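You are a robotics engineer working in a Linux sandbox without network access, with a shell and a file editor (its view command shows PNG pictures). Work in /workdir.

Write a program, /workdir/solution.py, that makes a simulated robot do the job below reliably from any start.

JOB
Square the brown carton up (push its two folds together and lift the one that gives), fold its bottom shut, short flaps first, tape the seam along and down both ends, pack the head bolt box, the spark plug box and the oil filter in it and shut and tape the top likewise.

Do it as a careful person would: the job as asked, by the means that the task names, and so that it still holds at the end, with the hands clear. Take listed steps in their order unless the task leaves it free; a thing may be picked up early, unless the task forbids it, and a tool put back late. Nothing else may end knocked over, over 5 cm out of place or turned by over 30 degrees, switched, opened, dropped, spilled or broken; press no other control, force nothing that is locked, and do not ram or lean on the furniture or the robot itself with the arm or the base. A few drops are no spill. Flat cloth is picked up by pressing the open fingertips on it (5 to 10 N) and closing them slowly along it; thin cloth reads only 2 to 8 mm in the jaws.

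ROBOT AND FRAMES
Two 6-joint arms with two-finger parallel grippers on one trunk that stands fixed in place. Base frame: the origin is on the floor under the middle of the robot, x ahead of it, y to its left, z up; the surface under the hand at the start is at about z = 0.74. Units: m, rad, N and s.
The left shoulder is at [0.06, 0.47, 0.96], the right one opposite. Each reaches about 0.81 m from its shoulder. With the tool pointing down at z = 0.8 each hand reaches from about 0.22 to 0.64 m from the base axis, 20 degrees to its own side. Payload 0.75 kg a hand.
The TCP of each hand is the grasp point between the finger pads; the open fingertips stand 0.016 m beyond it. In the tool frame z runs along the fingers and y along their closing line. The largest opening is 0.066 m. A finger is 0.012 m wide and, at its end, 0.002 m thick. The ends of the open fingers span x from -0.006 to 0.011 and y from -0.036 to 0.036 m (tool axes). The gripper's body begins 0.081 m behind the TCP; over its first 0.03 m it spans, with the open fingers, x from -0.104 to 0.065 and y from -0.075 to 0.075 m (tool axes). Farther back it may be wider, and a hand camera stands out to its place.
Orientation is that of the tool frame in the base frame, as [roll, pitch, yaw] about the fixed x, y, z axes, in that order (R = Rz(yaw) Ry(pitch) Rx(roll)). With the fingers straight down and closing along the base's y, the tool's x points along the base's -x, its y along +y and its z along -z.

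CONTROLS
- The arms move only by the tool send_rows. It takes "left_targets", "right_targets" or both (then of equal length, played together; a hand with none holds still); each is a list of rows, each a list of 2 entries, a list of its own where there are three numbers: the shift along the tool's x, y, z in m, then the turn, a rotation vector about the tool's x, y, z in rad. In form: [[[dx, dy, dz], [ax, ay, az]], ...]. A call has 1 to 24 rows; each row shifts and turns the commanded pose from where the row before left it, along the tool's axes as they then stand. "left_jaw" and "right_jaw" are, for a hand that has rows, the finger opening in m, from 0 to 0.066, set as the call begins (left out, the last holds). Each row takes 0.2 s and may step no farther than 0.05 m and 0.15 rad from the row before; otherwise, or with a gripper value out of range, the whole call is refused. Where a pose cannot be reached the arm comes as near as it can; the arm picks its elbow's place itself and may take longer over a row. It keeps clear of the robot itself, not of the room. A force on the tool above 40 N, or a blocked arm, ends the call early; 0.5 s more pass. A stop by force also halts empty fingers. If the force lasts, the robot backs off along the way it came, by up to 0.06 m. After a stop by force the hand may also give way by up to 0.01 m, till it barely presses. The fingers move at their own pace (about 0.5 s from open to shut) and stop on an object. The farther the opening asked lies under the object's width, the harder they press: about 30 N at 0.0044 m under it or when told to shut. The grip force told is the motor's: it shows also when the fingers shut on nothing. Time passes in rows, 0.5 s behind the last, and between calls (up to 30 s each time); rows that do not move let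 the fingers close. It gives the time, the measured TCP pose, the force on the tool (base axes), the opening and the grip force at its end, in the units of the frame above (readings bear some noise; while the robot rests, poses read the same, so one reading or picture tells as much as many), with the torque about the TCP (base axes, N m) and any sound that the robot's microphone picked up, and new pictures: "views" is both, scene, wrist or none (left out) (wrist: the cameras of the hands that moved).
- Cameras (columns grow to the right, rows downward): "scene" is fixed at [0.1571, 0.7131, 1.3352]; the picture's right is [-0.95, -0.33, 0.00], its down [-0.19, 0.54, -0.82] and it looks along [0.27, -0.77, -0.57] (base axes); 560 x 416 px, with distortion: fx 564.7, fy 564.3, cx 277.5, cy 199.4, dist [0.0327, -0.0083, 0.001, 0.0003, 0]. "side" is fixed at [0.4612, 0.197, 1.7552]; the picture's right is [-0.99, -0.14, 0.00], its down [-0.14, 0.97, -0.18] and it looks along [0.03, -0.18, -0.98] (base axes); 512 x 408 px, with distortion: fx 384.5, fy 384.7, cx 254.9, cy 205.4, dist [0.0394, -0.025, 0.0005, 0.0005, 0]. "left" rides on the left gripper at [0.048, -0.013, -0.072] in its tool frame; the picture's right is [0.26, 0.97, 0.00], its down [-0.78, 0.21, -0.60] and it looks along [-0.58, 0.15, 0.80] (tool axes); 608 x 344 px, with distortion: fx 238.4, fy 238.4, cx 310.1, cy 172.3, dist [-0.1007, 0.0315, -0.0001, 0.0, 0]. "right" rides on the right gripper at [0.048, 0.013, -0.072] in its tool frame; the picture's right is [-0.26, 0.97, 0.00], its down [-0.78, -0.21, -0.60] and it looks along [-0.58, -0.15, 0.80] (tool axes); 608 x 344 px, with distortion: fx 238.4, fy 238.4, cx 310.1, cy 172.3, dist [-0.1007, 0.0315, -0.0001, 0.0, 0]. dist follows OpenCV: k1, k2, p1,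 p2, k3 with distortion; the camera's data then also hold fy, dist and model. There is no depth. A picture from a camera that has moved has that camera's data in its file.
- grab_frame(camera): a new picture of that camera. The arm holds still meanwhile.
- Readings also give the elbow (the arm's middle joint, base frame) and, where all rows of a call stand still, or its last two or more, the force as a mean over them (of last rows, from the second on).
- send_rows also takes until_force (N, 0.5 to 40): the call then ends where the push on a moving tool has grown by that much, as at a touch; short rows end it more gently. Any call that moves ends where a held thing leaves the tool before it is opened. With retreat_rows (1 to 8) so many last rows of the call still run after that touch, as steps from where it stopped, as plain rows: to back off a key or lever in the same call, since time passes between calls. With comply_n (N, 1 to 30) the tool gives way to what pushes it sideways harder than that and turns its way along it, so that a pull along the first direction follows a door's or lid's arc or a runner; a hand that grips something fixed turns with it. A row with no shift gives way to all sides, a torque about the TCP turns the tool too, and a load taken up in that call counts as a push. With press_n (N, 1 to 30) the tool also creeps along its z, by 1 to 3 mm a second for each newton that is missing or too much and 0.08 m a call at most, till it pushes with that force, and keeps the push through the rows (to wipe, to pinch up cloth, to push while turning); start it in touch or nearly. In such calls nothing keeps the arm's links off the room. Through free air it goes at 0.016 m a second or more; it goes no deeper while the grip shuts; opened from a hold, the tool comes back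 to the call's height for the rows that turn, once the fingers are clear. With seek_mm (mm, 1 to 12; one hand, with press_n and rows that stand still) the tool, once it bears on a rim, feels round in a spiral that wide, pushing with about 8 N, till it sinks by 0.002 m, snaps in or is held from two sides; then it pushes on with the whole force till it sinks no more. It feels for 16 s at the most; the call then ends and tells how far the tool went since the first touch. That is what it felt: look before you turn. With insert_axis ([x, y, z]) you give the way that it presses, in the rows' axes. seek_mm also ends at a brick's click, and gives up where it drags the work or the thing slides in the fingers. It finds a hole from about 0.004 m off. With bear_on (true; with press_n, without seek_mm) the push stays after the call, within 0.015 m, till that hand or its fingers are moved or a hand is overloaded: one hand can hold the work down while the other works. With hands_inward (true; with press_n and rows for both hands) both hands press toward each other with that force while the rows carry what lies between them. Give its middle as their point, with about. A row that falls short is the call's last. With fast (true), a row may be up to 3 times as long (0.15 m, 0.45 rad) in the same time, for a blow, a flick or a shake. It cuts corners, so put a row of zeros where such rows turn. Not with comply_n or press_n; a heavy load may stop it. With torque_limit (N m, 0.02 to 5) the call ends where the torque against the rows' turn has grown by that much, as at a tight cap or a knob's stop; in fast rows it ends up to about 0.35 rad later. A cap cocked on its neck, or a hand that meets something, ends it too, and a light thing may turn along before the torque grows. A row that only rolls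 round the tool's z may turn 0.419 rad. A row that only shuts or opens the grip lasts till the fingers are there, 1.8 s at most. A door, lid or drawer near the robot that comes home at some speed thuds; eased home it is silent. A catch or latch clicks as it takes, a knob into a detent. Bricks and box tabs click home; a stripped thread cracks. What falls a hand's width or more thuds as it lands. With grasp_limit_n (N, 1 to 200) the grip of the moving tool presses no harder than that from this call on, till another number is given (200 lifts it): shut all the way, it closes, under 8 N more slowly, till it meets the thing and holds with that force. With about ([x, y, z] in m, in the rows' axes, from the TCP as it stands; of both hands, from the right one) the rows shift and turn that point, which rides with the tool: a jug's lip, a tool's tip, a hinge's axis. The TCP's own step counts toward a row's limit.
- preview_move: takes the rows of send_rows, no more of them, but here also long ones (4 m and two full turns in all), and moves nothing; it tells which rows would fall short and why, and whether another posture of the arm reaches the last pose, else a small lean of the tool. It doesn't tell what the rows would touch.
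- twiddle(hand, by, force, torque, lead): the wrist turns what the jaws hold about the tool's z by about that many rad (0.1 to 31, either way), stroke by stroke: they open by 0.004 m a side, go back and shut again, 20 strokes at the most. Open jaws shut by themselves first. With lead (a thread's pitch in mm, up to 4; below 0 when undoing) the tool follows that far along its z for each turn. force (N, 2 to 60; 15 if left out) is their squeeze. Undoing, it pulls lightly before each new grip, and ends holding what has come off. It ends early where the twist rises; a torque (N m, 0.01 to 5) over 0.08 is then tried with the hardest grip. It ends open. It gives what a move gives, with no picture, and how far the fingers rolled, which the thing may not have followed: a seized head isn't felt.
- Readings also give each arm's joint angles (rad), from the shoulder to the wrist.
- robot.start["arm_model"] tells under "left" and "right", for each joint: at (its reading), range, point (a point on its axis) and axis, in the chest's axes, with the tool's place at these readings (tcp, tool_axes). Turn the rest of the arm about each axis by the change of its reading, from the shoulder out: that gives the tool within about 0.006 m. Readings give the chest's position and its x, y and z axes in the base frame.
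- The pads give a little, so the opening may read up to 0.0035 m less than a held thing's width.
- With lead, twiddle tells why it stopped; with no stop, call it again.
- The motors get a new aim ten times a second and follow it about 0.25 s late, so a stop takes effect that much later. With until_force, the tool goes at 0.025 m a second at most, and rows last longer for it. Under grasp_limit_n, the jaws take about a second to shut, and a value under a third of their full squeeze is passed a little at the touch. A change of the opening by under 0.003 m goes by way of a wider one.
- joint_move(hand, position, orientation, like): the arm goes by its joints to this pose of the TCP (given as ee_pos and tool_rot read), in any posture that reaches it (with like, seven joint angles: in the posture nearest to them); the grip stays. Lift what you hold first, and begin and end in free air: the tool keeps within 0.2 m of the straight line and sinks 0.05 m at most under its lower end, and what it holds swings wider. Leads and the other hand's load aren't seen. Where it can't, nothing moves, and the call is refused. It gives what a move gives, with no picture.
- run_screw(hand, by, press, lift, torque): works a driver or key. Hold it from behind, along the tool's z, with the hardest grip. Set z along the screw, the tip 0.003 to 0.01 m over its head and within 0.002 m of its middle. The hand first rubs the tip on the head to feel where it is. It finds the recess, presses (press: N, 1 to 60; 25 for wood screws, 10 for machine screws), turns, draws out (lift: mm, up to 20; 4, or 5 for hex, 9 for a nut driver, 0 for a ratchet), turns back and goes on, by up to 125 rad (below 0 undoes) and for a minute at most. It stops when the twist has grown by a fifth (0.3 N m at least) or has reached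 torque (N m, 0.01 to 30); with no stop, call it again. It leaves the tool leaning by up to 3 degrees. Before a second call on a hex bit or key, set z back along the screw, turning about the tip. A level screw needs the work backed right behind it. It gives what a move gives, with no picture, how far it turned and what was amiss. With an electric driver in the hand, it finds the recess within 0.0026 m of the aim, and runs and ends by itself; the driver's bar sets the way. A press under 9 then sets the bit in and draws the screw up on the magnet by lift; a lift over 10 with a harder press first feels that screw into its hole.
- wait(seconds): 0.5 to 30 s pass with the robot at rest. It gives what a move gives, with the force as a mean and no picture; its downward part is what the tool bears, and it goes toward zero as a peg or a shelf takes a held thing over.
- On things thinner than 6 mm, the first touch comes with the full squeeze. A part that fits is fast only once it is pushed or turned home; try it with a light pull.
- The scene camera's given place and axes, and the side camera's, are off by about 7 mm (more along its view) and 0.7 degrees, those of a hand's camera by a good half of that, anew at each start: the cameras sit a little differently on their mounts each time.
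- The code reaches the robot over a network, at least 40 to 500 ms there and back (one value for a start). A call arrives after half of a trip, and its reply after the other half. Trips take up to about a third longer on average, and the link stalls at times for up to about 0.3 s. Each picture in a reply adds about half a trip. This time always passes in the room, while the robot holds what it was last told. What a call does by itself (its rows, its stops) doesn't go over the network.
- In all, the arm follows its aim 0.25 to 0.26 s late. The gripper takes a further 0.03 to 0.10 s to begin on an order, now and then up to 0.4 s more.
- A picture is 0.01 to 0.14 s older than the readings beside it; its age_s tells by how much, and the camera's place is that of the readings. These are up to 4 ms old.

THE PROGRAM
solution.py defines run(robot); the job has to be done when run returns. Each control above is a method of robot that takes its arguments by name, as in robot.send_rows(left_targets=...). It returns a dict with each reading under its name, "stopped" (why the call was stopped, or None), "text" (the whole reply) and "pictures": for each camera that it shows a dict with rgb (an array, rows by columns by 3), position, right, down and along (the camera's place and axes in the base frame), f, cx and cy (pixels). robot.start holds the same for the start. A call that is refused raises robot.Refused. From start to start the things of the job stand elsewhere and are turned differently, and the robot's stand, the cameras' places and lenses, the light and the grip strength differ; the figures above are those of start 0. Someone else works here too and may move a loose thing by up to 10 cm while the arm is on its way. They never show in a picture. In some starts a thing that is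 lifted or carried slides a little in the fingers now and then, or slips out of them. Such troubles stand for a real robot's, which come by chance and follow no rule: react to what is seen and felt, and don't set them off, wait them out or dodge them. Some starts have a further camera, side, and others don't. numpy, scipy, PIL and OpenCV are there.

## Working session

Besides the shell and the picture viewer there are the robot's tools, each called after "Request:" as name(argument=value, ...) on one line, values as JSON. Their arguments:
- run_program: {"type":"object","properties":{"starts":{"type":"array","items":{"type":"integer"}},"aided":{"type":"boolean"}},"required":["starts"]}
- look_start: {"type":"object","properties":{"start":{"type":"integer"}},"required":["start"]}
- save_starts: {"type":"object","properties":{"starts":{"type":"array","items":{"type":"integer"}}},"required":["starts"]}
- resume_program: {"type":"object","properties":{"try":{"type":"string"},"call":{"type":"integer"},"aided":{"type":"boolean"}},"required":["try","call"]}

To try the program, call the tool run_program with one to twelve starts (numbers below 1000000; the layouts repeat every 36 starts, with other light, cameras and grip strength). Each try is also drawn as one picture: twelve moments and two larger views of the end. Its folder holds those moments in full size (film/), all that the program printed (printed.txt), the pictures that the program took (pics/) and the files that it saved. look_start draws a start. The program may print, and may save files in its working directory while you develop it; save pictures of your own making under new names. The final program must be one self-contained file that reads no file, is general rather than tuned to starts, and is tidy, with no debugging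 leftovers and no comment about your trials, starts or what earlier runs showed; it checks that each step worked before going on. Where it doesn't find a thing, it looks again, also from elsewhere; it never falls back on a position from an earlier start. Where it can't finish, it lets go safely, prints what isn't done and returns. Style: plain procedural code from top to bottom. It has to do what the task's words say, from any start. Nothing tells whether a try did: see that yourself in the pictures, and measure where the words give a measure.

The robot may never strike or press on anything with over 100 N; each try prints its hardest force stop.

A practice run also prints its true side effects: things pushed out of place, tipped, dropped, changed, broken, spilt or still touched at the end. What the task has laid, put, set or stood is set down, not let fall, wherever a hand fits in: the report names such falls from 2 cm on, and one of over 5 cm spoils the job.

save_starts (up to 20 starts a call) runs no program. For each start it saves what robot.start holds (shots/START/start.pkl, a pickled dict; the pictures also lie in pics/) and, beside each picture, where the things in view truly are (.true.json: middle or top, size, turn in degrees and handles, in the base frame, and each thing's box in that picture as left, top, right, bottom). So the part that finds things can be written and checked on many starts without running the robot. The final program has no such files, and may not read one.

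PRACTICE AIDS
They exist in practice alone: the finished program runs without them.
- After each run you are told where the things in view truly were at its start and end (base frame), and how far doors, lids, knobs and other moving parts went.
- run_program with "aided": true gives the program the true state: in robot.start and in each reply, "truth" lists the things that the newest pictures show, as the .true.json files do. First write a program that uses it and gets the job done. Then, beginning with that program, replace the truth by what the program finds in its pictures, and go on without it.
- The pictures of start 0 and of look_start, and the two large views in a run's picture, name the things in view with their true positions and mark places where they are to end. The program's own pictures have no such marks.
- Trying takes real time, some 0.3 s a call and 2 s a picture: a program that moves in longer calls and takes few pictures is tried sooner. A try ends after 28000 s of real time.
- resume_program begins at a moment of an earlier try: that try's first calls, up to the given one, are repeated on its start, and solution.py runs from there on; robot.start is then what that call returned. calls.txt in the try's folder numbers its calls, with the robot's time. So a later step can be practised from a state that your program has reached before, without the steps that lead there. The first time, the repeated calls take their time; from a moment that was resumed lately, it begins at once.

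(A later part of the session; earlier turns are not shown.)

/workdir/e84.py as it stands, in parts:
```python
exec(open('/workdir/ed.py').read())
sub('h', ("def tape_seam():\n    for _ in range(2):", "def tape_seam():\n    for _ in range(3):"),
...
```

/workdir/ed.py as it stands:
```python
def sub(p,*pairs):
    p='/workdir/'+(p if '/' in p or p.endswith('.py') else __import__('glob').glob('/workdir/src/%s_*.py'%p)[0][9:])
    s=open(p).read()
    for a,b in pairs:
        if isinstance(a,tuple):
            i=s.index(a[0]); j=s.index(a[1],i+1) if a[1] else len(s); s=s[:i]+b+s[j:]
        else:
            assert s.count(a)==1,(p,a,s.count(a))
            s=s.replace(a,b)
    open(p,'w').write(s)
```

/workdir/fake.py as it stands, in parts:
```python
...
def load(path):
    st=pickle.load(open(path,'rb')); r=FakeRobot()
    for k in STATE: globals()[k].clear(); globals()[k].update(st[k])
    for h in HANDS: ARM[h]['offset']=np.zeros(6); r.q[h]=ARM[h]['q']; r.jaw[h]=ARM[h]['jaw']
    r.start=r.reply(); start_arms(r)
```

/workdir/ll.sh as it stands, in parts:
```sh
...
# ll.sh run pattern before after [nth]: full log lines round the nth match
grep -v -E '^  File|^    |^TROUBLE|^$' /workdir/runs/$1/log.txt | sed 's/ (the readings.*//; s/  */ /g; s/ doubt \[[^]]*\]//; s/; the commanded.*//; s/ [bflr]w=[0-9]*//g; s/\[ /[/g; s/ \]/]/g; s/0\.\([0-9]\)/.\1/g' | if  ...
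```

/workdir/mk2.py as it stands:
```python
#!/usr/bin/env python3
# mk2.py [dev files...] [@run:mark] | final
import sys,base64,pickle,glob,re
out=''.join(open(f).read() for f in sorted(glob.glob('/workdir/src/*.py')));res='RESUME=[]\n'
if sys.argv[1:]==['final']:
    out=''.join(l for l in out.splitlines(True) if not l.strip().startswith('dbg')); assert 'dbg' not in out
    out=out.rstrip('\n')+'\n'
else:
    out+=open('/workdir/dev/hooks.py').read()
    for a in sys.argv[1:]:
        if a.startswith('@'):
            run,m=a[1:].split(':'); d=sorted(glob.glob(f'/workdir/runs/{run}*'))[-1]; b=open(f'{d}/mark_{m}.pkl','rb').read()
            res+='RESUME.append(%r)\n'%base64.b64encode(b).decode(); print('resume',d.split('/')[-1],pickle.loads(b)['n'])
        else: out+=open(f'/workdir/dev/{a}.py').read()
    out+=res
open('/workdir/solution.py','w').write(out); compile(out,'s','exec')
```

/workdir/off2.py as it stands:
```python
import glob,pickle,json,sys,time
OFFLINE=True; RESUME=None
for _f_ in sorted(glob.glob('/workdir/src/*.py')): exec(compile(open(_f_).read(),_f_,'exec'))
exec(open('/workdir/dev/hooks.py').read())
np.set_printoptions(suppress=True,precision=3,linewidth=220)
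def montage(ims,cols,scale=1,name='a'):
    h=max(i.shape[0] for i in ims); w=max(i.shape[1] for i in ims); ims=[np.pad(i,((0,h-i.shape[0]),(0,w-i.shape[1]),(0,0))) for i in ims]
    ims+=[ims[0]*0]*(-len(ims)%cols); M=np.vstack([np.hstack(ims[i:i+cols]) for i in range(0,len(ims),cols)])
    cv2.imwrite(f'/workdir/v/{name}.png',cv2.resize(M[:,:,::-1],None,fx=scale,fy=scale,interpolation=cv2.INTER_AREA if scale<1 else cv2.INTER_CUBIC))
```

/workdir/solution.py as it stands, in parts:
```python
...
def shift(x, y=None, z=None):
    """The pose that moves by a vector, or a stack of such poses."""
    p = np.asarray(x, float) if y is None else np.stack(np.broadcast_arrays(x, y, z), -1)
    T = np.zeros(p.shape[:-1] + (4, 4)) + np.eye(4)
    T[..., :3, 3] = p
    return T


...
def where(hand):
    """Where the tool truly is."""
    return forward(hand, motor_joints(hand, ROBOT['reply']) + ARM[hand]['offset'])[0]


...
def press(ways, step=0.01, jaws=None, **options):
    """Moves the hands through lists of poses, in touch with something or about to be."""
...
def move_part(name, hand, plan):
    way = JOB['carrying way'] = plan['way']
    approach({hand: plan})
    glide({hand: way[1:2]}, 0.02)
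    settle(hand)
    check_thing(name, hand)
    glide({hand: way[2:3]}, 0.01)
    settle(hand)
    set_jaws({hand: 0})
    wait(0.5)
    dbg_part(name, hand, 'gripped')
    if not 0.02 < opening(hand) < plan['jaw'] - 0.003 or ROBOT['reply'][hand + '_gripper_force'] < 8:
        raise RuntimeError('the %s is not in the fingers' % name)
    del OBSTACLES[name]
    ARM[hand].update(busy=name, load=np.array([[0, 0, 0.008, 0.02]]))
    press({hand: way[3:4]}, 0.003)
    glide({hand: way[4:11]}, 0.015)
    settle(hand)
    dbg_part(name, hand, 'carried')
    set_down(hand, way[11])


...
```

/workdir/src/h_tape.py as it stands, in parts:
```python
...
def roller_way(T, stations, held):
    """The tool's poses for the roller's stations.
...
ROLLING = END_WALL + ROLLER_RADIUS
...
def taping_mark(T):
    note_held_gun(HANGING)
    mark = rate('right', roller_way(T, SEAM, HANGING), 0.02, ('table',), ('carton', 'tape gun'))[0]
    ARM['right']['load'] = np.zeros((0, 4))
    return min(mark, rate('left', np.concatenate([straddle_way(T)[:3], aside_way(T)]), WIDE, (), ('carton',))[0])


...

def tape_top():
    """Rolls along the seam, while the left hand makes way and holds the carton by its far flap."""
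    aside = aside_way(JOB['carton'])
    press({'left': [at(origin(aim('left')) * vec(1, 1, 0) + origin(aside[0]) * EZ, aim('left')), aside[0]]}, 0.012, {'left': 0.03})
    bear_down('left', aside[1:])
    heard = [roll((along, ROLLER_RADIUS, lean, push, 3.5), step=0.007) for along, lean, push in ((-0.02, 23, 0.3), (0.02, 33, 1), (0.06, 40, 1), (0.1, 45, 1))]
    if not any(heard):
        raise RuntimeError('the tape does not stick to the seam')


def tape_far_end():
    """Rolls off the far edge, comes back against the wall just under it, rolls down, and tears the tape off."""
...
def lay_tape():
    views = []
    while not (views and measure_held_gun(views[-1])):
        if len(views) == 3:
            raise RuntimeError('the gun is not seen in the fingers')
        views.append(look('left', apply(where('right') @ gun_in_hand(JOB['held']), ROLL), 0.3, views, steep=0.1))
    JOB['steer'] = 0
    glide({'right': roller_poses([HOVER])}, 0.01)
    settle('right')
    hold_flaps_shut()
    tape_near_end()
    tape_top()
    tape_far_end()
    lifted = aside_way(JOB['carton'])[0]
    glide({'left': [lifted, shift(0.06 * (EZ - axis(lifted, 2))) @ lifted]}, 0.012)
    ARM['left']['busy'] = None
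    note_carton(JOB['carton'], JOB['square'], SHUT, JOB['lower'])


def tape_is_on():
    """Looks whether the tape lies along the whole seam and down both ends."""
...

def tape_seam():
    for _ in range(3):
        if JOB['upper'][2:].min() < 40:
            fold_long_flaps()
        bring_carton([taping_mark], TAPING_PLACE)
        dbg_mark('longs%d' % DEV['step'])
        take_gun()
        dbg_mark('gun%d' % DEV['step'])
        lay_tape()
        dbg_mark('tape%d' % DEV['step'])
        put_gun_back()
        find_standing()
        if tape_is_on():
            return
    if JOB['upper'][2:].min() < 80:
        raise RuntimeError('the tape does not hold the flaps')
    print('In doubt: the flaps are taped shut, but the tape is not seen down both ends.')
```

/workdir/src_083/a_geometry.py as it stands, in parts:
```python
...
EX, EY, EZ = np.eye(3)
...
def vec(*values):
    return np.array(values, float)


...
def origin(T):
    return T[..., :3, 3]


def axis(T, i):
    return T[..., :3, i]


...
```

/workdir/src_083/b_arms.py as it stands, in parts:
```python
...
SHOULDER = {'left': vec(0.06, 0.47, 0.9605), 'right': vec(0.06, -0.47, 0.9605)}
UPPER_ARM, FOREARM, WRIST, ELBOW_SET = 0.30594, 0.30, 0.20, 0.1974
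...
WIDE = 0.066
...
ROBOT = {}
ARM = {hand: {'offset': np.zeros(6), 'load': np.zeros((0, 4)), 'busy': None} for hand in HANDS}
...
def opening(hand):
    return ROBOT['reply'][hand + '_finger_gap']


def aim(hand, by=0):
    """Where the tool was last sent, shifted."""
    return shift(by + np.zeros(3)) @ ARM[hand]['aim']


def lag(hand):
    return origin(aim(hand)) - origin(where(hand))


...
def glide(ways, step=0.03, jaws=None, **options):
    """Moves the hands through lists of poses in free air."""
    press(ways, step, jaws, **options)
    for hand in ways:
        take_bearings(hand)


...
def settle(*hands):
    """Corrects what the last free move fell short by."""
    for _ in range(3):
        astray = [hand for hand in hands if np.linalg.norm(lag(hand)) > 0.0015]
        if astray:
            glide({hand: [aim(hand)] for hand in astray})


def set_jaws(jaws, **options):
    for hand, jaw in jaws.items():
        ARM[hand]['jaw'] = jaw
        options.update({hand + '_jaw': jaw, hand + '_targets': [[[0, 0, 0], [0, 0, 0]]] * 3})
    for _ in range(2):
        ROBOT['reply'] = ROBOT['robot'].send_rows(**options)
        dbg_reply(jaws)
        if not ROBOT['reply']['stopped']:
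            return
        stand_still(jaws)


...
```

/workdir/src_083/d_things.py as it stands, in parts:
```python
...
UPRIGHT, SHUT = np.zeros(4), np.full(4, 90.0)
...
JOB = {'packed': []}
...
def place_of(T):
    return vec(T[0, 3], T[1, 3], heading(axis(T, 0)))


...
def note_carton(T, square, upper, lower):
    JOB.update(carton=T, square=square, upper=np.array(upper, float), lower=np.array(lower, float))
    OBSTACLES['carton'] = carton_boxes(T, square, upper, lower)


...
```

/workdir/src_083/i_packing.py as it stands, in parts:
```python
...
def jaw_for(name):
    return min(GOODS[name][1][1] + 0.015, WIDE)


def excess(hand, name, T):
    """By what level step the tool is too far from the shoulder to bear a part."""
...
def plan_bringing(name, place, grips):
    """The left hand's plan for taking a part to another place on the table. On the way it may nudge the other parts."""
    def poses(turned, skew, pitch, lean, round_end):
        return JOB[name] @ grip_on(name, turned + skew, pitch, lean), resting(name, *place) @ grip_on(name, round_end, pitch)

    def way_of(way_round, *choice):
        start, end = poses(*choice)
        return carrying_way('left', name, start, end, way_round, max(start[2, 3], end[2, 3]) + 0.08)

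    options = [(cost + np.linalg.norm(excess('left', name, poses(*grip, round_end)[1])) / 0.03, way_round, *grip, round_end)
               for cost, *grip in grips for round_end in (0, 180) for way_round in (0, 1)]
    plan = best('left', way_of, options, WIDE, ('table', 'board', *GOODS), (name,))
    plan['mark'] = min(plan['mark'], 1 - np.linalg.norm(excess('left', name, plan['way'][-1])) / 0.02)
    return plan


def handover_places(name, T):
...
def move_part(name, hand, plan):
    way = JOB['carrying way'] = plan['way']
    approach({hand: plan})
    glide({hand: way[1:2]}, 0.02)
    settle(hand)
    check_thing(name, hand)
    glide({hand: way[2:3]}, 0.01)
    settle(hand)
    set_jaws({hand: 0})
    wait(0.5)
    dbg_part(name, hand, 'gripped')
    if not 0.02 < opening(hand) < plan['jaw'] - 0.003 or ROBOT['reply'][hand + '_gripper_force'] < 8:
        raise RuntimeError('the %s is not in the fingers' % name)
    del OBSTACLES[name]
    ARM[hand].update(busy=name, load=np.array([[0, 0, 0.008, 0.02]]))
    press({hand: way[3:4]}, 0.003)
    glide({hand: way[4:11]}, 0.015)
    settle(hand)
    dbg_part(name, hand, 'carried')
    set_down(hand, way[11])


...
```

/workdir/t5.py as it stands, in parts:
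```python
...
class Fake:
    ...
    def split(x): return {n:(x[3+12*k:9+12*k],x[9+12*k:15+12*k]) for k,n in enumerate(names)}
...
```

```bash
cd /workdir; f() { sed 's/ r\[[^]]*\]//g; s/(the readings.*//; s/ real .*//; s/ doubt \[[^]]*\]//; s/  */ /g' | grep -v -E '^ File|^ [a-z]+[(_]|^TROUBLE|^$|~~|\^\^' | cut -c1-175; }; awk '/MARK longs9/{n++} n==1' runs/083_start39/log.txt | f | awk 'NR<14 || NR>62' | head -60; echo; awk '/MARK s6/{n++} n==1' runs/083_start43/log.txt | f | head -22;  echo; awk '/MARK s5/{n++} n==1' runs/083_start52/log.txt | f | head -16
```

```text
MARK longs9 619
 .620 t1237 r [ 0.543 -0.511 0.945] e[-2 0 -3] F[3 0 6] g66.0
THING tape gun [ 0.515 -0.473 12.638] share 0.9452 true ((0.515 -0.472 0.769) 14 0)
approach {right:(1 (9 0.07 0 0))}
 .622 t1243 r [ 0.483 -0.512 0.912] e[62 -1 33] F[13 -1 -1] g49.9
 .623 t1248 r [ 0.421 -0.512 0.884] e[0 0 5] F[12 -1 -1] g49.9
LAST LOOK tape gun right [-2.003 0.03 0.768] 0.5405
 .625 t1249 r [ 0.421 -0.512 0.824] e[0 0 0] F[2 0 4] g49.9
 .626 t1251 r [ 0.42 -0.511 0.777] e[-1 1 -2] F[2 0 4] g49.9
 .627 t1252 r [ 0.421 -0.512 0.779] e[0 0 0] F[ 1 0 -6] g49.9
 .628 t1253 r [ 0.421 -0.513 0.78 ] e[ 0 -1 1] F[ 3 -1 -1] g21.7
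# gun gripped [-356.848 -154.63 -268.004]
 .630 t1260 r [ 0.513 -0.49 1.022] e[ 0 1 -7] F[-11 0 -7] g21.7
# gun settled [140.799 -6.162 -22.278]
 .666 t1330 r [0.166 0.079 0.985] e[-3 2 4] F[-6 23 -5] g21.7
# gun [126.5 -22. 58. 0. 0. ] [131.771 -2.981 -20.12 ]
 .667 t1332 r [0.168 0.075 0.983] e[-10 3 2] F[-8 11 -1] g23.2 heard: rip
# gun [126.5 -22. 58. -2.3 0. ] [122.275 -1.587 -13.963]
 .668 t1333 r [0.168 0.076 0.965] e[-10 3 8] F[-8 6 2] g23.2
# gun [126.5 -45. 58. -2.3 0.5] [121.924 1.402 -31.686]
 .669 t1335 r [0.168 0.075 0.938] e[-9 3 8] F[-6 5 2] g23.2 heard: rip, snap, rip
# gun [126.5 -72. 58. -2.3 0.5] [121.975 1.28 -59.144]
 .670 t1336 r [0.152 0.096 0.946] e[ 2 -1 3] F[ 5 -23 -3] g22.9
# gun [155. -60. 58. 0. 0.] [152.437 -2.238 -57.179]
 .671 t1338 r [0.157 0.092 0.935] e[ -90 84 -229] F[ 4 -19 -3] g22.9 stopped in row 3 (right hand): the force on the tool passed its limit at 40 N
 if roll((0.16, height - 0.07, 45, 0, 0), (0.14, height, 25, 0, 0), step=0.015):
 text = press({'right': roller_poses(stations, JOB['steer'])}, step)
 return send(paths, jaws, **options)
 raise RuntimeError('a move was cut short: %s' % (reply['stopped'] or 'out of reach'))
RuntimeError: a move was cut short: stopped in row 3 (right hand): the force on the tool passed its limit at 40 N 
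 .672 t1339 l [ 0.466 -0.071 0.878] e[-2 1 -6] F[ 12 -12 -5] g29.8
 .673 t1340 l [ 0.467 -0.06 0.907] e[1 0 2] F[ 11 -12 -4] g29.8
HELD [40.179 -0.961 -6.248 -3.383 -0.563 1.644] [0.286 0.856 0.152 0.472 0.33 0.245] 0.7078 1
 .676 t1341 r [0.165 0.081 0.906] e[-338 310 -238] F[ 2 -14 -5] g21.7 stopped in row 3 (right hand): the force on the tool passed its limit at 40 N
 return send(paths, jaws, **options)
 raise RuntimeError('a move was cut short: %s' % (reply['stopped'] or 'out of reach'))
RuntimeError: a move was cut short: stopped in row 3 (right hand): the force on the tool passed its limit at 40 N 
HELD [38.75 -0.956 -1.091 -4.417 -1.029 0.668] [0.304 1.003 0.13 0.51 0.357 0.255] 0.6772 1
 .679 t1347 r [ 0.401 -0.133 1.142] e[-102 97 -1] F[ 9 11 2] g21.7 heard: snap
 .680 t1349 r [ 0.502 -0.229 1.141] e[-2 0 -2] F[-10 -6 -11] g21.7
lowering 0.5834 (15 0.08 0)
 .681 t1355 r [ 0.505 -0.362 1.086] e[ 5 132 57] F[-14 -6 -12] g21.7
 .682 t1360 r [ 0.507 -0.492 1.024] e[ 6 2 -5] F[20 -2 1] g21.7
HELD [37.854 0.467 -0.528 -1.348 -0.048 1.404] [0.376 0.601 0.095 0.447 0.211 0.271] 0.5981 1
 .685 t1361 r [ 0.5 -0.495 1.029] e[0 0 0] F[19 0 1] g21.7
 .686 t1366 r [ 0.398 -0.521 0.855] e[-20 -7 76] F[ 1 -1 5] g21.7
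 .687 t1368 r [ 0.423 -0.514 0.785] e[5 0 6] F[-10 0 2] g21.7
 .688 t1369 r [ 0.424 -0.513 0.785] e[6 0 6] F[-8 0 2] g21.7
 .689 t1370 r [ 0.421 -0.513 0.781] e[3 1 2] F[ 4 -1 2] g21.7
 .690 t1371 r [ 0.42 -0.514 0.78 ] e[2 0 1] F[9 0 7] g21.7
# gun down [-375.827 -170.684 -266.745]
 .691 t1373 r [ 0.42 -0.513 0.78 ] e[0 0 0] F[2 0 1] g49.6
 .692 t1375 r [ 0.415 -0.515 0.877] e[-3 -1 -2] F[ 0 -1 -6] g49.6
 .693 t1377 r [ 0.497 -0.443 0.951] e[0 0 0] F[ 1 0 -6] g65.7
THING tape gun [ 0.515 -0.474 13.032] share 0.9796 true ((0.516 -0.472 0.769) 13 0)
gun left [ 0.004 0. 14.742]
 .695 t1382 l [ 0.425 -0.003 1.015] e[-1 0 -4] F[ 2 -2 -5] g66.0
 .697 t1385 r [ 0.395 -0.21 1.041] e[-2 -1 -3] F[10 5 1] g65.7
CARTON [ 0.423 -0.143 -43.343 92.883 80.406 86.542 70.716 77.939] share 0.9464 fits 2
## (0.472 -0.082 0.792) -43 90 bB=90 bT=90 bw=92 fB=90 fT=90 lB=89 lT=91 lw=87 rT=96 rw=87

MARK s6 407
 .408 t873 l [0.464 0.251 0.949] e[ 2 -2 -2] F[-11 3 0] g65.8
THING spark plug box [ 0.481 0.225 69.409] share 0.6486 true ((0.486 0.226 0.761) 70 0)
handing 0.2655 [ 0.324 0.028 30. ]
approach {left:(1 (1 0 -10 20 -14 0))}
 .410 t878 l [0.475 0.223 0.86 ] e[-1 1 -2] F[ 1 -1 4] g65.8
 .411 t880 l [0.476 0.224 0.817] e[1 2 1] F[ 0 -1 4] g65.8
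 .412 t880 l [0.474 0.222 0.815] e[-1 0 -2] F[-3 2 4] g65.8
 .413 t881 l [0.477 0.221 0.819] e[1 0 2] F[ 8 -8 -4] g65.8
 .414 t882 l [0.476 0.222 0.817] e[0 0 0] F[-7 8 2] g65.8
LAST LOOK spark plug box left [ 1.494 -0.04 1.117] 0.5767
 .416 t884 l [0.475 0.22 0.776] e[ 0 -2 4] F[-6 2 15] g66.0
 .417 t885 l [0.475 0.22 0.776] e[ 0 -2 4] F[-7 -2 24] g66.0
 .418 t886 l [0.476 0.22 0.776] e[ 0 -1 4] F[-14 2 31] g66.0
 .419 t887 l [0.476 0.221 0.776] e[ 0 -1 5] F[-1 -2 8] g66.0 stopped in row 1 (left hand): the force on the tool passed its limit at 40 N
 return send(paths, jaws, **options)
 raise RuntimeError('a move was cut short: %s' % (reply['stopped'] or 'out of reach'))
RuntimeError: a move was cut short: stopped in row 1 (left hand): the force on the tool passed its limit at 40 N 
 .420 t888 l [0.47 0.219 0.797] e[-1 1 -4] F[ 8 -6 -5] g65.8
 .421 t889 l [0.466 0.214 0.826] e[ 0 -1 1] F[ 1 1 -6] g65.8
 .422 t893 l [ 0.268 -0.118 1.008] e[-2 0 -5] F[-3 12 -1] g65.8
 .424 t895 r [ 0.432 -0.266 1.041] e[ 0 0 -3] F[ 1 0 -3] g65.8

MARK s5 368
 .369 t823 l [0.414 0.28 0.955] e[-4 3 1] F[ 8 -7 -1] g66.0
THING head bolt box [ 0.425 0.26 77.454] share 0.8167 true ((0.429 0.261 0.763) 78 0)
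handing 0.205 [0.354 0.004 0. ]
approach {left:(0.6874 (0 180 0 20 0 0))}
 .371 t828 l [0.427 0.265 0.859] e[ 0 0 -1] F[-8 2 2] g66.0
 .372 t829 l [0.427 0.265 0.814] e[ 1 0 -2] F[3 1 4] g66.0
 .373 t830 l [0.426 0.265 0.818] e[ 0 -1 3] F[10 -2 -4] g66.0
 .374 t831 l [0.427 0.265 0.816] e[1 0 0] F[-8 2 1] g66.0
LAST LOOK head bolt box left [ 3.221 0.038 -0.465] 0.51
 .376 t833 l [0.425 0.267 0.776] e[-2 2 5] F[-7 6 22] g66.0
 .377 t834 l [0.427 0.265 0.769] e[ 0 0 -2] F[12 -6 -7] g65.3 stopped in row 1 (left hand): the force on the tool passed its limit at 41 N
 return send(paths, jaws, **options)
 raise RuntimeError('a move was cut short: %s' % (reply['stopped'] or 'out of reach'))
RuntimeError: a move was cut short: stopped in row 1 (left hand): the force on the tool passed its limit at 41 N 
 .378 t836 l [0.428 0.271 0.801] e[0 1 7] F[ 6 -2 -6] g66.0
```

```bash
cd /workdir; cat > f11.py <<'E'
exec(open('/workdir/fake.py').read())
import glob,re
for d in sorted(glob.glob('runs/083*')):
    L=open(d+'/log.txt').read().split('\n')
    for m in ('3','9'):
        load(d+'/mark_gun%s.pkl'%m)
        i=max(k for k,l in enumerate(L) if l.startswith('MARK gun'+m)); 
        h=[l for l in L[i:] if l.startswith('HELD')]
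        JOB['held']=np.array(re.findall(r'\[(.*?)\]',h[1])[0].split(),float)/vec(1,1,1,1000,1000,1000); JOB['held'][2]-=4
        j=[k for k in range(i,len(L)) if L[k].startswith('# gun [155.')][0]
        st=[(ROLLING,-0.072,58,-2.3,0.5),(0.155,-0.06,58,0,0),(0.16,0.01,45,0,0)]
        f=lambda P:np.round(np.linalg.norm(origin(P)-WRIST*axis(P,2)-SHOULDER['right'],axis=1),3)
        snap=[k-j for k in range(i,j+5) if 'snap' in L[k]]
        print(d[-2:],m,np.round(place_of(JOB['carton']),3),'swing %.0f'%JOB['held'][0],f(roller_way(JOB['carton'],st,JOB['held'])),'%.2f'%taping_mark(JOB['carton']),re.findall(r'F\[.*?\]',L[j-1]),snap)
E
python3 f11.py; awk '/MARK s8/{n++} n==1' runs/083_start58/log.txt | grep TAPE | cut -c1-110 | sed 's/  */ /g'; grep -E 'MARK tape|TAPE' runs/083_start58/log.txt | sed 's/  */ /g' | cut -c1-100
```

```text
38 3 [  0.394  -0.151 -41.209] swing 25 [0.59  0.621 0.626] 0.96 ['F[-5 20 -4]'] [1]
38 9 [  0.388  -0.178 -46.218] swing 32 [0.562 0.591 0.578] 0.46 ['F[  6 -20  -3]'] [-40, -3, 1]
39 3 [  0.391  -0.156 -40.083] swing 38 [0.532 0.564 0.571] 1.00 ['F[  6 -17  -4]'] [1]
39 9 [  0.428  -0.146 -43.322] swing 39 [0.548 0.576 0.565] 0.54 ['F[  4 -19  -2]'] [-40, -3, 1]
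43 3 [  0.388  -0.152 -40.436] swing 44 [0.522 0.553 0.56 ] 1.00 ['F[  5 -16  -4]'] [1]
43 9 [  0.389  -0.171 -46.083] swing 43 [0.535 0.565 0.551] 0.54 ['F[  4 -17  -3]'] [-40, -3, 1]
47 3 [  0.38   -0.144 -39.621] swing 35 [0.558 0.59  0.595] 0.94 ['F[  5 -14  -4]'] [1]
47 9 [  0.406  -0.159 -44.62 ] swing 30 [0.579 0.607 0.595] 0.57 ['F[  4 -23  -2]'] [-40, -3, 1]
49 3 [  0.392  -0.17  -39.424] swing 28 [0.552 0.583 0.591] 1.00 ['F[  6 -18  -5]'] [1]
49 9 [  0.392  -0.173 -41.86 ] swing 29 [0.549 0.578 0.567] 0.66 ['F[  6 -19  -4]'] [-39, -3, 1]
50 3 [  0.393  -0.153 -37.5  ] swing 36 [0.525 0.556 0.565] 1.00 ['F[  6 -16  -5]'] [1]
50 9 [  0.391  -0.175 -43.142] swing 39 [0.524 0.554 0.541] 0.60 ['F[  5 -14  -2]'] [-40, -3, 1]
51 3 [  0.387  -0.149 -39.333] swing 56 [0.463 0.495 0.503] 1.00 ['F[  5 -16  -5]'] [1]
51 9 [  0.419  -0.151 -43.637] swing 43 [0.541 0.569 0.557] 0.56 ['F[  4 -21  -3]'] [-40, -3, 1]
52 3 [  0.395  -0.151 -40.805] swing 35 [0.553 0.584 0.592] 1.00 ['F[  5 -20  -5]'] [1]
52 9 [  0.39   -0.179 -46.732] swing 34 [0.561 0.591 0.577] 0.41 ['F[  4 -21  -3]'] [-40, -3, 1]
54 3 [  0.389  -0.145 -41.72 ] swing 40 [0.545 0.576 0.581] 0.67 ['F[  6 -20  -6]'] [1]
54 9 [  0.391  -0.173 -42.545] swing 41 [0.512 0.542 0.529] 0.65 ['F[  5 -16  -3]'] [-40, -3, 1]
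56 3 [  0.389  -0.149 -38.517] swing 51 [0.48  0.512 0.521] 1.00 ['F[  4 -12  -4]'] [1]
56 9 [  0.392  -0.172 -41.78 ] swing 48 [0.48  0.51  0.499] 0.68 ['F[  5 -14  -2]'] [-39, -3, 1]
58 3 [  0.39   -0.17  -39.427] swing 37 [0.52  0.551 0.56 ] 1.00 ['F[  5 -15  -4]'] [1]
58 9 [  0.398  -0.186 -44.438] swing 40 [0.517 0.547 0.534] 0.35 ['F[  4 -14  -2]'] [-39, -3, 1]
84 3 [  0.386  -0.165 -39.692] swing 47 [0.494 0.525 0.535] 1.00 ['F[  4 -13  -5]'] [1]
84 9 [  0.392  -0.169 -43.466] swing 52 [0.481 0.511 0.499] 0.64 ['F[  5 -14  -2]'] [-40, -3, 1]
TAPE left [ 0.29 0.11 0.01 -0. 0.01 0.03 0.38 0.37 0.36 0.36 0.35 0.34 0.33 0.32 0.31 0.28 0.
TAPE left [0.2 0.1 0.01 0.01 0. 0.01 0.18 0.18 0.2 0.21 0.23 0.25 0.25 0.27 0.28 0.28 0.3 0.3 0.31 0.31
TAPE left [0.2 0.09 0.01 0.01 0. 0.02 0.18 0.18 0.2 0.22 0.23 0.24 0.25 0.27 0.28 0.29 0.29 0.3 0.31 0.31
TAPE left [0.28 0.26 0.24 0.23 0.21 0.2 0.39 0.37 0.36 0.36 0.35 0.35 0.33 0.32 0.31 0.29 0.26 0.25 0.21 0.18
TAPE right [0.15 0.16 0.16 0.15 0.15 0.17 0.38 0.37 0.37 0.37 0.38 0.39 0.38 0.39 0.39 0.38 0.39 0.39 0.38 0.3
MARK tape3 278 real 929 s cpu 28
TAPE left [0.4 0.39 0.38 0.37 0.39 0.38 0.37 0.37 0.36 0.35 0.35 0.34 0.33 0.31 0.29 0.27 0.25 0.23 
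TAPE right [0.17 0.17 0.16 0.15 0.17 0.18 0.38 0.39 0.38 0.38 0.38 0.38 0.38 0.39 0.39 0.4 0.39 0.4 
MARK tape9 651 real 1980 s cpu 91
TAPE left [ 0.29 0.11 0.01 -0. 0.01 0.03 0.38 0.37 0.36 0.36 0.35 0.34 0.33 0.32 0.31 0.28 0.27 0.25
TAPE left [0.2 0.1 0.01 0.01 0. 0.01 0.18 0.18 0.2 0.21 0.23 0.25 0.25 0.27 0.28 0.28 0.3 0.3 0.31 0
TAPE left [0.2 0.09 0.01 0.01 0. 0.02 0.18 0.18 0.2 0.22 0.23 0.24 0.25 0.27 0.28 0.29 0.29 0.3 0.31
MARK tape9 729 real 2181 s cpu 96
TAPE left [0.28 0.26 0.24 0.23 0.21 0.2 0.39 0.37 0.36 0.36 0.35 0.35 0.33 0.32 0.31 0.29 0.26 0.25 
TAPE right [0.15 0.16 0.16 0.15 0.15 0.17 0.38 0.37 0.37 0.37 0.38 0.39 0.38 0.39 0.39 0.38 0.39 0.3
```

```bash
cd /workdir; cat > e85.py <<'E'
exec(open('/workdir/ed.py').read())
sub('h', ("def tape_seam():\n    for _ in range(3):", "def tape_seam():\n    if JOB['upper'][2:].min() > 62 and tape_is_on():\n        return\n    for _ in range(3):"),
 ("    tape_top()\n    tape_far_end()\n", "    tape_top()\n    note_carton(JOB['carton'], JOB['square'], SHUT, JOB['lower'])\n    tape_far_end()\n"),
 ("    ARM['left']['busy'] = None\n    note_carton(JOB['carton'], JOB['square'], SHUT, JOB['lower'])\n", "    ARM['left']['busy'] = None\n"))
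sub('b', ("def set_jaws(jaws, **options):", '''def alight(hand, pose):
    """Lowers a hand to a pose, or to just above what it meets a little sooner."""
    glide({hand: [pose]}, 0.01)
    for _ in range(3):
        if ROBOT['reply'][hand + '_ft_force'][2] > 12 and lag(hand)[2] < -0.002:
            glide({hand: [aim(hand, -2 * lag(hand)[2] * EZ)]})
            return
        if np.linalg.norm(lag(hand)) > 0.0015:
            glide({hand: [pose]})


def set_jaws(jaws, **options):'''))
sub('i', ("    glide({hand: way[2:3]}, 0.01)\n    settle(hand)\n", "    alight(hand, way[2])\n"),
 ("    if not 0.02 < opening(hand)", "    if not 0.02 < opening(hand)"),
 ("    plan['mark'] = min(plan['mark'], 1 - np.linalg.norm(excess('left', name, plan['way'][-1])) / 0.02)\n",
  "    plan['mark'] = min(plan['mark'], 1 - np.linalg.norm(excess('left', name, plan['way'][-1])) / 0.02)\n    _, _, skew, _, lean, _ = plan['choice']\n    plan['jaw'] = WIDE if skew or lean else min(jaw_for(name) + 0.002, WIDE)\n"))
E
python3 e85.py; grep -h -B3 'PART .* gripped' runs/083*/log.txt | grep -E '^  \.' | awk 'NR%2==1' | grep -o 'e\[.*F\[[^]]*\]' | sed 's/ r\[[^]]*\]//' | tr -d '[]eF' | awk '$6>9{printf "e%s F%s | ",$3,$6}'; echo; cat src/c_vision.py
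```

```text
e4 F27 | e-1 F29 | e0 F10 | e8 F18 | e2 F24 | e4 F19 | e2 F12 | e-2 F17 | e2 F26 | e-1 F20 | e3 F18 | e-2 F10 | e-1 F10 | e2 F18 | 
# ---------------------------------------------------------------- seeing
#
# A shape is a list of parts (colour, corners): prisms whose corners are two equal rings, one after the other.
# It is found by sliding it over the colour in the pictures and then fitting its outline to their edges.

CAMERA = {}


def take(name):
    """A new picture with its camera's data."""
    reply = ROBOT['reply']
    picture = ROBOT['robot'].grab_frame(camera=name)['pictures'][name]
    given = shift(picture['position'])
    given[:3, :3] = Rotation.from_matrix(np.column_stack([picture['right'], picture['down'], picture['along']])).as_matrix()
    camera = CAMERA.setdefault(name, {'correction': np.zeros(6), 'tints': []})
    view = {'name': name, 'rgb': picture['rgb'], 'mount': given, 'colours': {},
            'focus': vec(picture['f'], picture.get('fy', picture['f'])), 'centre': vec(picture['cx'], picture['cy']),
            'dist': np.array(picture.get('dist', np.zeros(5)), float)}
    if name in HANDS:
        view.update(q=motor_joints(name, reply), mount=inverse(read_pose(name, reply)) @ given)
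    pixels = picture['rgb'][::3, ::3].reshape(-1, 3) + 8.0
    tint = np.log(pixels / pixels[:, 1:2])
    pale = (pixels.min(1) > 110) & (pixels.max(1) < 261) & (np.abs(tint[:, 0] - 0.03) < 0.09) & (np.abs(tint[:, 2] + 0.1) < 0.13)
    if len(camera['tints']) < 7 and pale.sum() > 200:
        camera['tints'].append(np.median(tint[pale & (pixels[:, 1] >= np.median(pixels[pale, 1]))], axis=0))
    dbg_view(view)
    return view


def eye(view, offset=None, correction=None):
    """The pose of a view's camera, by the calibration in use or the one given."""
    name = view['name']
    correction = CAMERA[name]['correction'] if correction is None else correction
    T = view['mount'] @ twist(correction[:3], correction[3:])
    return forward(name, view['q'] + (ARM[name]['offset'] if offset is None else offset))[0] @ T if name in HANDS else T


def flatten(T, points):
    """Points as directions from a camera at T."""
    local = (points - origin(T)) @ T[:3, :3]
    return local[..., :2] / np.maximum(local[..., 2:], 0.01)


def distort(view, xy):
    k1, k2, p1, p2, k3 = view['dist']
    x, y = xy[..., 0], xy[..., 1]
    r2 = np.minimum(x * x + y * y, 4.0)
    bent = xy * (1 + r2 * (k1 + r2 * (k2 + r2 * k3)))[..., None]
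    bent += np.stack([2 * p1 * x * y + p2 * (r2 + 2 * x * x), p1 * (r2 + 2 * y * y) + 2 * p2 * x * y], -1)
    return bent * view['focus'] + view['centre']


def colour(view, name):
    """How much each pixel has of a colour, from 0 to about 1. 'robot' is what is dark and grey."""
    if name not in view['colours']:
        tints = CAMERA[view['name']]['tints'] or [vec(0.03, 0, -0.1)]
        rgb = (cv2.GaussianBlur(view['rgb'].astype(np.float32), (0, 0), 0.7) + 8) / np.exp(np.median(tints, axis=0)).astype(np.float32)
        r, g, b = np.moveaxis(rgb / np.percentile(rgb[::4, ::4, 1], 92), -1, 0)
        rg, gb = np.log(r / g), np.log(g / b)
        recipes = {
            'robot': lambda: (g < 0.5) & (np.abs(rg) + np.abs(gb) < 0.2 + 0.02 / g),
            'brown': lambda: np.minimum(rg / 0.15, gb / 0.21) * np.clip(g / 0.1 - 1, 0, 1),
            'print': lambda: np.minimum(rg / 0.07, gb / 0.07) * np.clip(g / 0.1 - 1, 0, 1),
            'tape': lambda: (rg + gb) / 2,
            'orange': lambda: (rg + gb - 0.5) / 0.4 * np.clip(rg / 0.15, 0, 1),
            'red': lambda: (rg - 1.2 * gb - 0.05) / 0.5,
            'yellow': lambda: (g - b) / 0.55 * np.clip((gb - 0.3) / 0.2, 0, 1) * np.clip((0.5 - rg) / 0.15, 0, 1),
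            'green': lambda: (g - r - 0.03) / 0.3 * np.clip((gb + 0.08) / 0.1, 0, 1),
            'blue': lambda: np.minimum((-rg - gb - 0.4) / 0.5, (-gb - 0.2) / 0.2),
            'white': lambda: np.minimum(np.minimum(r, g), b) / 1.2}
        view['colours'][name] = np.clip(recipes[name](), 0, 1).astype(np.float32)
    return view['colours'][name]


def sample(view, name, pixels, outside=0.0):
    return map_coordinates(colour(view, name), np.moveaxis(pixels[..., ::-1], -1, 0), order=1, cval=outside)


def seen_as(view, name, points):
    """How much of a colour shows at points, and whether they can be seen."""
    pixels = distort(view, flatten(eye(view), points))
    return sample(view, name, pixels), 1 - sample(view, 'robot', pixels, 1.0)


def block(T, half):
    return apply(T, np.array([[x, y, z] for z in (-1, 1) for x, y in ((-1, -1), (1, -1), (1, 1), (-1, 1))]) * half)


def drum(T, radii, heights):
    around = np.arange(0, 360, 18)
    return apply(T, np.vstack([np.column_stack([r * cos(around), r * sin(around), np.full(len(around), z)]) for r, z in zip(radii, heights)]))


def probes(shape):
    """Points (colour, places, weight) inside a shape's parts and round those that are flat."""
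    found = []
    for name in dict.fromkeys(name for name, _ in shape):
        inner, outer = [], []
        for corners in [corners for other, corners in shape if other == name]:
            rings = corners.reshape(2, -1, 3)
            flat = np.linalg.norm(rings[0, 0] - rings[1, 0]) < 1e-4
            if len(corners) == 8:
                rings = np.concatenate([rings + (np.roll(rings, -1, 1) - rings) * part for part in (0, 1 / 3, 2 / 3)], 1)
            rim = rings.reshape(-1, 3) if np.linalg.norm(rings[0, 0] - rings[1, 0]) > 0.01 else rings.mean(0)
            middle = corners.mean(0)
            inner += [middle + (rim - middle) * 0.87, middle + (rim[::2] - middle) * 0.45]
            if flat and name != 'white':
                outer.append(middle + (rim - middle) * 1.25)
        found.append((name, np.vstack(inner), 0.3 if name == 'white' else 1.0))
        if outer:
            found.append((name, np.vstack(outer), -0.7))
    return found


def match(points, poses, views):
    """How well the probe points agree with the pictures at each of a stack of poses."""
    total = np.zeros(len(poses))
    for name, places, weight in points:
        for view in views:
            value, visible = seen_as(view, name, apply(poses, places))
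            total += weight * (value * visible + 0.3 * (1 - visible) * (weight > 0)).mean(-1) / len(views)
    return total


def search(shape, views, guess, reach, yaws, step):
    """The place and turn on the table (x, y, yaw) near a guess at which a shape, given about the origin, matches best."""
    points = probes(shape)
    x, y = np.meshgrid(*[np.arange(-r, r + step / 2, step) + g for g, r in zip(guess, np.broadcast_to(reach, 2))])
    places = np.column_stack([x.ravel(), y.ravel()])
    if len(places) > 150:
        name, inside, _ = points[0]
        hub = [(name, inside.mean(0) + (inside[::4] - inside.mean(0)) * 0.3, 1)]
        likely = np.max([match(hub, lying(*places.T, guess[2] + yaw, 0), views) for yaw in yaws[::max(1, len(yaws) // 6)]], axis=0)
        places = places[np.argsort(-likely + np.linalg.norm(places - guess[:2], axis=1) * 0.05)[:150 + len(places) // 20]]
    tries = np.array([(x, y, guess[2] + yaw) for x, y in places for yaw in yaws])
    spacing = vec(step, step, np.ptp(yaws) / max(len(yaws) - 1, 1))
    for keep in (12, 6, 3, 1):
        marks = match(points, lying(*tries.T, 0), views) - 0.1 * np.linalg.norm(tries[:, :2] - guess[:2], axis=1)
        leaders = tries[np.argsort(-marks)[:keep]]
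        spacing = spacing / 2
        tries = (leaders[:, None] + np.array(list(product((-1, 0, 1), repeat=3))) * spacing).reshape(-1, 3)
    return leaders[0]


def cover(shape, views):
    """By how many pixels the brown within a shape's picture outweighs the rest."""
    total = 0
    for view in views:
        inside = np.zeros(view['rgb'].shape[:2], np.uint8)
        for pixels in distort(view, flatten(eye(view), np.array([corners for _, corners in shape]))):
            cv2.fillConvexPoly(inside, cv2.convexHull(pixels.round().astype(np.int32)), 1)
        total += (2 * colour(view, 'brown')[inside > 0] - 1) @ (1 - colour(view, 'robot')[inside > 0])
    return total


def outline(shape, view, T, reach):
    """Where the pictured edges lie near the outline of a shape.

    Gives the corner numbers and share along them of the outline's points that have an edge, the edges' pixels,
    and how many points could have had one.
    """
    flat = flatten(T, np.vstack([corners for _, corners in shape]))
    height, width = view['rgb'].shape[:2]
    pad = 150
    plain = flat * view['focus'] + view['centre'] + pad
    starts = np.cumsum([0] + [len(corners) for _, corners in shape])
    found, expected = [np.zeros((0, 5))], 0
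    for name in dict.fromkeys(name for name, _ in shape):
        canvas = np.zeros((2 * (height + 2 * pad), 2 * (width + 2 * pad)), np.uint8)
        sides = []
        for (other, _), first, last in zip(shape, starts, starts[1:]):
            if other == name:
                hull = first + cv2.convexHull(plain[first:last].astype(np.float32), returnPoints=False)[:, 0]
                cv2.fillConvexPoly(canvas, np.clip(plain[hull] * 32, -4e5, 4e5).astype(np.int32), 1, shift=4)
                for i, j in zip(hull, np.roll(hull, -1)):
                    length = np.linalg.norm(plain[j] - plain[i])
                    count = min(int(length / 5 + 0.6), 60)
                    sides += [(i, j, (k + 0.5) / count) for k in range(count)]
        if not sides:
            continue
        sides = np.array(sides)
        i, j, share = sides[:, 0].astype(int), sides[:, 1].astype(int), sides[:, 2:]
        corners = np.vstack([corners for _, corners in shape])
        here, ahead = [flatten(T, corners[i] + (corners[j] - corners[i]) * (share + more)) for more in (0, 0.01)]
        outward = unit(ahead - here + 1e-12)[:, ::-1] * vec(1, -1)
        beside = (here * view['focus'] + view['centre'] + pad)[:, None] + outward[:, None] * vec(1.2, 4)[:, None]
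        rim = map_coordinates(canvas, 2 * np.moveaxis(beside[..., ::-1], -1, 0), order=0, cval=1).max(1) == 0
        steps = np.arange(-reach - 4, reach + 4.1, 0.5)
        lines = distort(view, here[rim, None] + outward[rim, None] * steps[:, None] / view['focus'])
        values = sample(view, name, lines)
        hidden = sample(view, 'robot', lines, 1.0) > 0.5
        drop = (values[:, 2:-14] + values[:, 4:-12] + values[:, 6:-10] - values[:, 10:-6] - values[:, 12:-4] - values[:, 14:-2]) / 3
        k = np.argmax(drop * (1 - 0.4 * np.abs(steps[8:-8]) / reach), axis=1)
        rows = np.arange(len(k))[:, None]
        window = k[:, None] + np.arange(2, 16)
        fall = np.maximum(-np.diff(values[rows, window], axis=1), 0) ** 2 + 1e-9
        along = (fall * (steps[window[:, 1:]] - 0.25)).sum(1) / fall.sum(1)
        good = (drop[rows[:, 0], k] > (0.12 if name == 'white' else 0.2)) & ~hidden[rows, window[:, [0, 1, -2, -1]]].any(1)
        expected += (good | ~hidden[:, len(steps) // 2 - 8:len(steps) // 2 + 9].any(1)).sum()
        found.append(np.column_stack([sides[rim], distort(view, here[rim] + outward[rim] * along[:, None] / view['focus'])])[good])
    found = np.vstack(found)
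    return found[:, 0].astype(int), found[:, 1].astype(int), found[:, 2:3], found[:, 3:], expected


def misses(shape, views, eyes, edges):
    """By how many pixels the edges found miss the shape's outline, view by view."""
    corners = np.vstack([corners for _, corners in shape])
    errors = []
    for view, T, (i, j, share, pixels, _) in zip(views, eyes, edges):
        here, ahead = [distort(view, flatten(T, corners[i] + (corners[j] - corners[i]) * (share + more))) for more in (0, 0.01)]
        along, off = unit(ahead - here + 1e-9), pixels - here
        errors.append(off[:, 0] * along[:, 1] - off[:, 1] * along[:, 0])
    return errors


def fit(shape_of, views, guess, spread, reaches=(10, 6, 3, 3), eyes_of=None, start=None):
    """The figures near a guess whose shape fits the pictures best.

    Also gives their standard errors and the share of the visible outline that was met.
    """
    guess, spread = np.array(guess, float), np.array(spread, float)
    fixed = [eye(view) for view in views]
    eyes_of = eyes_of or (lambda figures: fixed)
    z = np.zeros(len(guess)) if start is None else (start - guess) / spread
    for reach in reaches:
        figures = guess + spread * z
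        shape = shape_of(figures)
        edges = [outline(shape, view, T, reach) for view, T in zip(views, eyes_of(figures))]
        scale = max(reach / 4, 0.8)

        def residuals(z):
            error = np.concatenate(misses(shape_of(guess + spread * z), views, eyes_of(guess + spread * z), edges))
            return np.r_[np.sign(error) * np.sqrt(np.log1p((error / scale) ** 2)) * 0.7, z]

        solved = least_squares(residuals, z, max_nfev=8, ftol=1e-3)
        z = solved.x
    figures = guess + spread * z
    met = (np.abs(np.concatenate(misses(shape_of(figures), views, eyes_of(figures), edges))) < 2).sum()
    doubt = spread * np.sqrt(np.diag(np.linalg.inv(solved.jac.T @ solved.jac)))
    dbg_fit(shape_of(figures), views, eyes_of(figures), edges)
    return figures, doubt, met / max(sum(edge[-1] for edge in edges), 25)
```

```bash
cd /workdir; cat > e86.py <<'E'
exec(open('/workdir/ed.py').read())
sub('b', ("""-2 * lag(hand)[2] * EZ)]})
""", """-2 * lag(hand)[2] * EZ)]})
            ARM[hand]['aim'] = where(hand)
"""), ("def set_jaws(jaws, **options):\n", "def set_jaws(jaws):\n    options = {}\n"))
sub('i', ("    press({hand: way[3:4]}, 0.003)", "    press({hand: [shift((aim(hand) - way[2])[2, 3] * EZ) @ way[3]]}, 0.003)"))
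E
python3 e86.py; grep -n 'set_jaws(.*=' src/*; grep -n 'start=' src/* dev/hooks.py; ./mk2.py final; python3 -m pyflakes solution.py 2>&1 | head; cat > g3.py <<'E'
import ast,re
s=open('solution.py').read(); t=ast.parse(s)
names=[n.name for n in t.body if isinstance(n,ast.FunctionDef)]+[x.id for n in t.body if isinstance(n,ast.Assign) for tg in n.targets for x in ast.walk(tg) if isinstance(x,ast.Name)]
loads=[x.id for x in ast.walk(t) if isinstance(x,ast.Name) and isinstance(x.ctx,ast.Load)]
print('unused',[n for n in names if n not in loads]); print('dups',[n for n in set(names) if names.count(n)>1])
import builtins
for f in t.body:
    if isinstance(f,ast.FunctionDef):
        st={x.id for x in ast.walk(f) if isinstance(x,ast.Name) and isinstance(x.ctx,ast.Store)}|{a.arg for x in ast.walk(f) if isinstance(x,ast.arguments) for a in x.args+x.kwonlyargs+[v for v in (x.vararg,x.kwarg) if v]}|{x.name for x in ast.walk(f) if isinstance(x,(ast.FunctionDef,ast.ExceptHandler)) and x is not f and x.name}
        ld={x.id for x in ast.walk(f) if isinstance(x,ast.Name) and isinstance(x.ctx,ast.Load)}
        u=st-ld-{'_'}; und=ld-st-set(names)-set(dir(builtins))-{'np','cv2','product','Rotation','least_squares','map_coordinates'}
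        if u or und: print(f.name,'unused',u,'undefined',und)
print(len(s.split('\n')),'lines; longest',max(map(len,s.split('\n'))),'over 140:',sum(len(l)>140 for l in s.split('\n')))
print(re.findall(r'\n\n\n\n.*',s), re.findall(r'[^\n]\n\n?# -----.*',s))
E
python3 g3.py; grep -n 'dbg.*;' src/* | grep -v -E ';\s*dbg_[a-z]+\([^;]*$'
```

```text
src/c_vision.py:216:def fit(shape_of, views, guess, spread, reaches=(10, 6, 3, 3), eyes_of=None, start=None):
python3.13: No module named pyflakes
unused ['wrap', 'run', 'EY']
dups []
measure_held_gun unused {'doubt'} undefined set()
tape_is_on unused {'visible'} undefined set()
2255 lines; longest 159 over 140: 28
['\n\n\n\n# ---------------------------------------------------------------- the flaps'] [')\n# ---------------------------------------------------------------- seeing', ')\n\n# ---------------------------------------------------------------- taping']
src/j_job.py:70:        dbg_mark('s%d' % DEV['step']); DEV['step'] += 1
```

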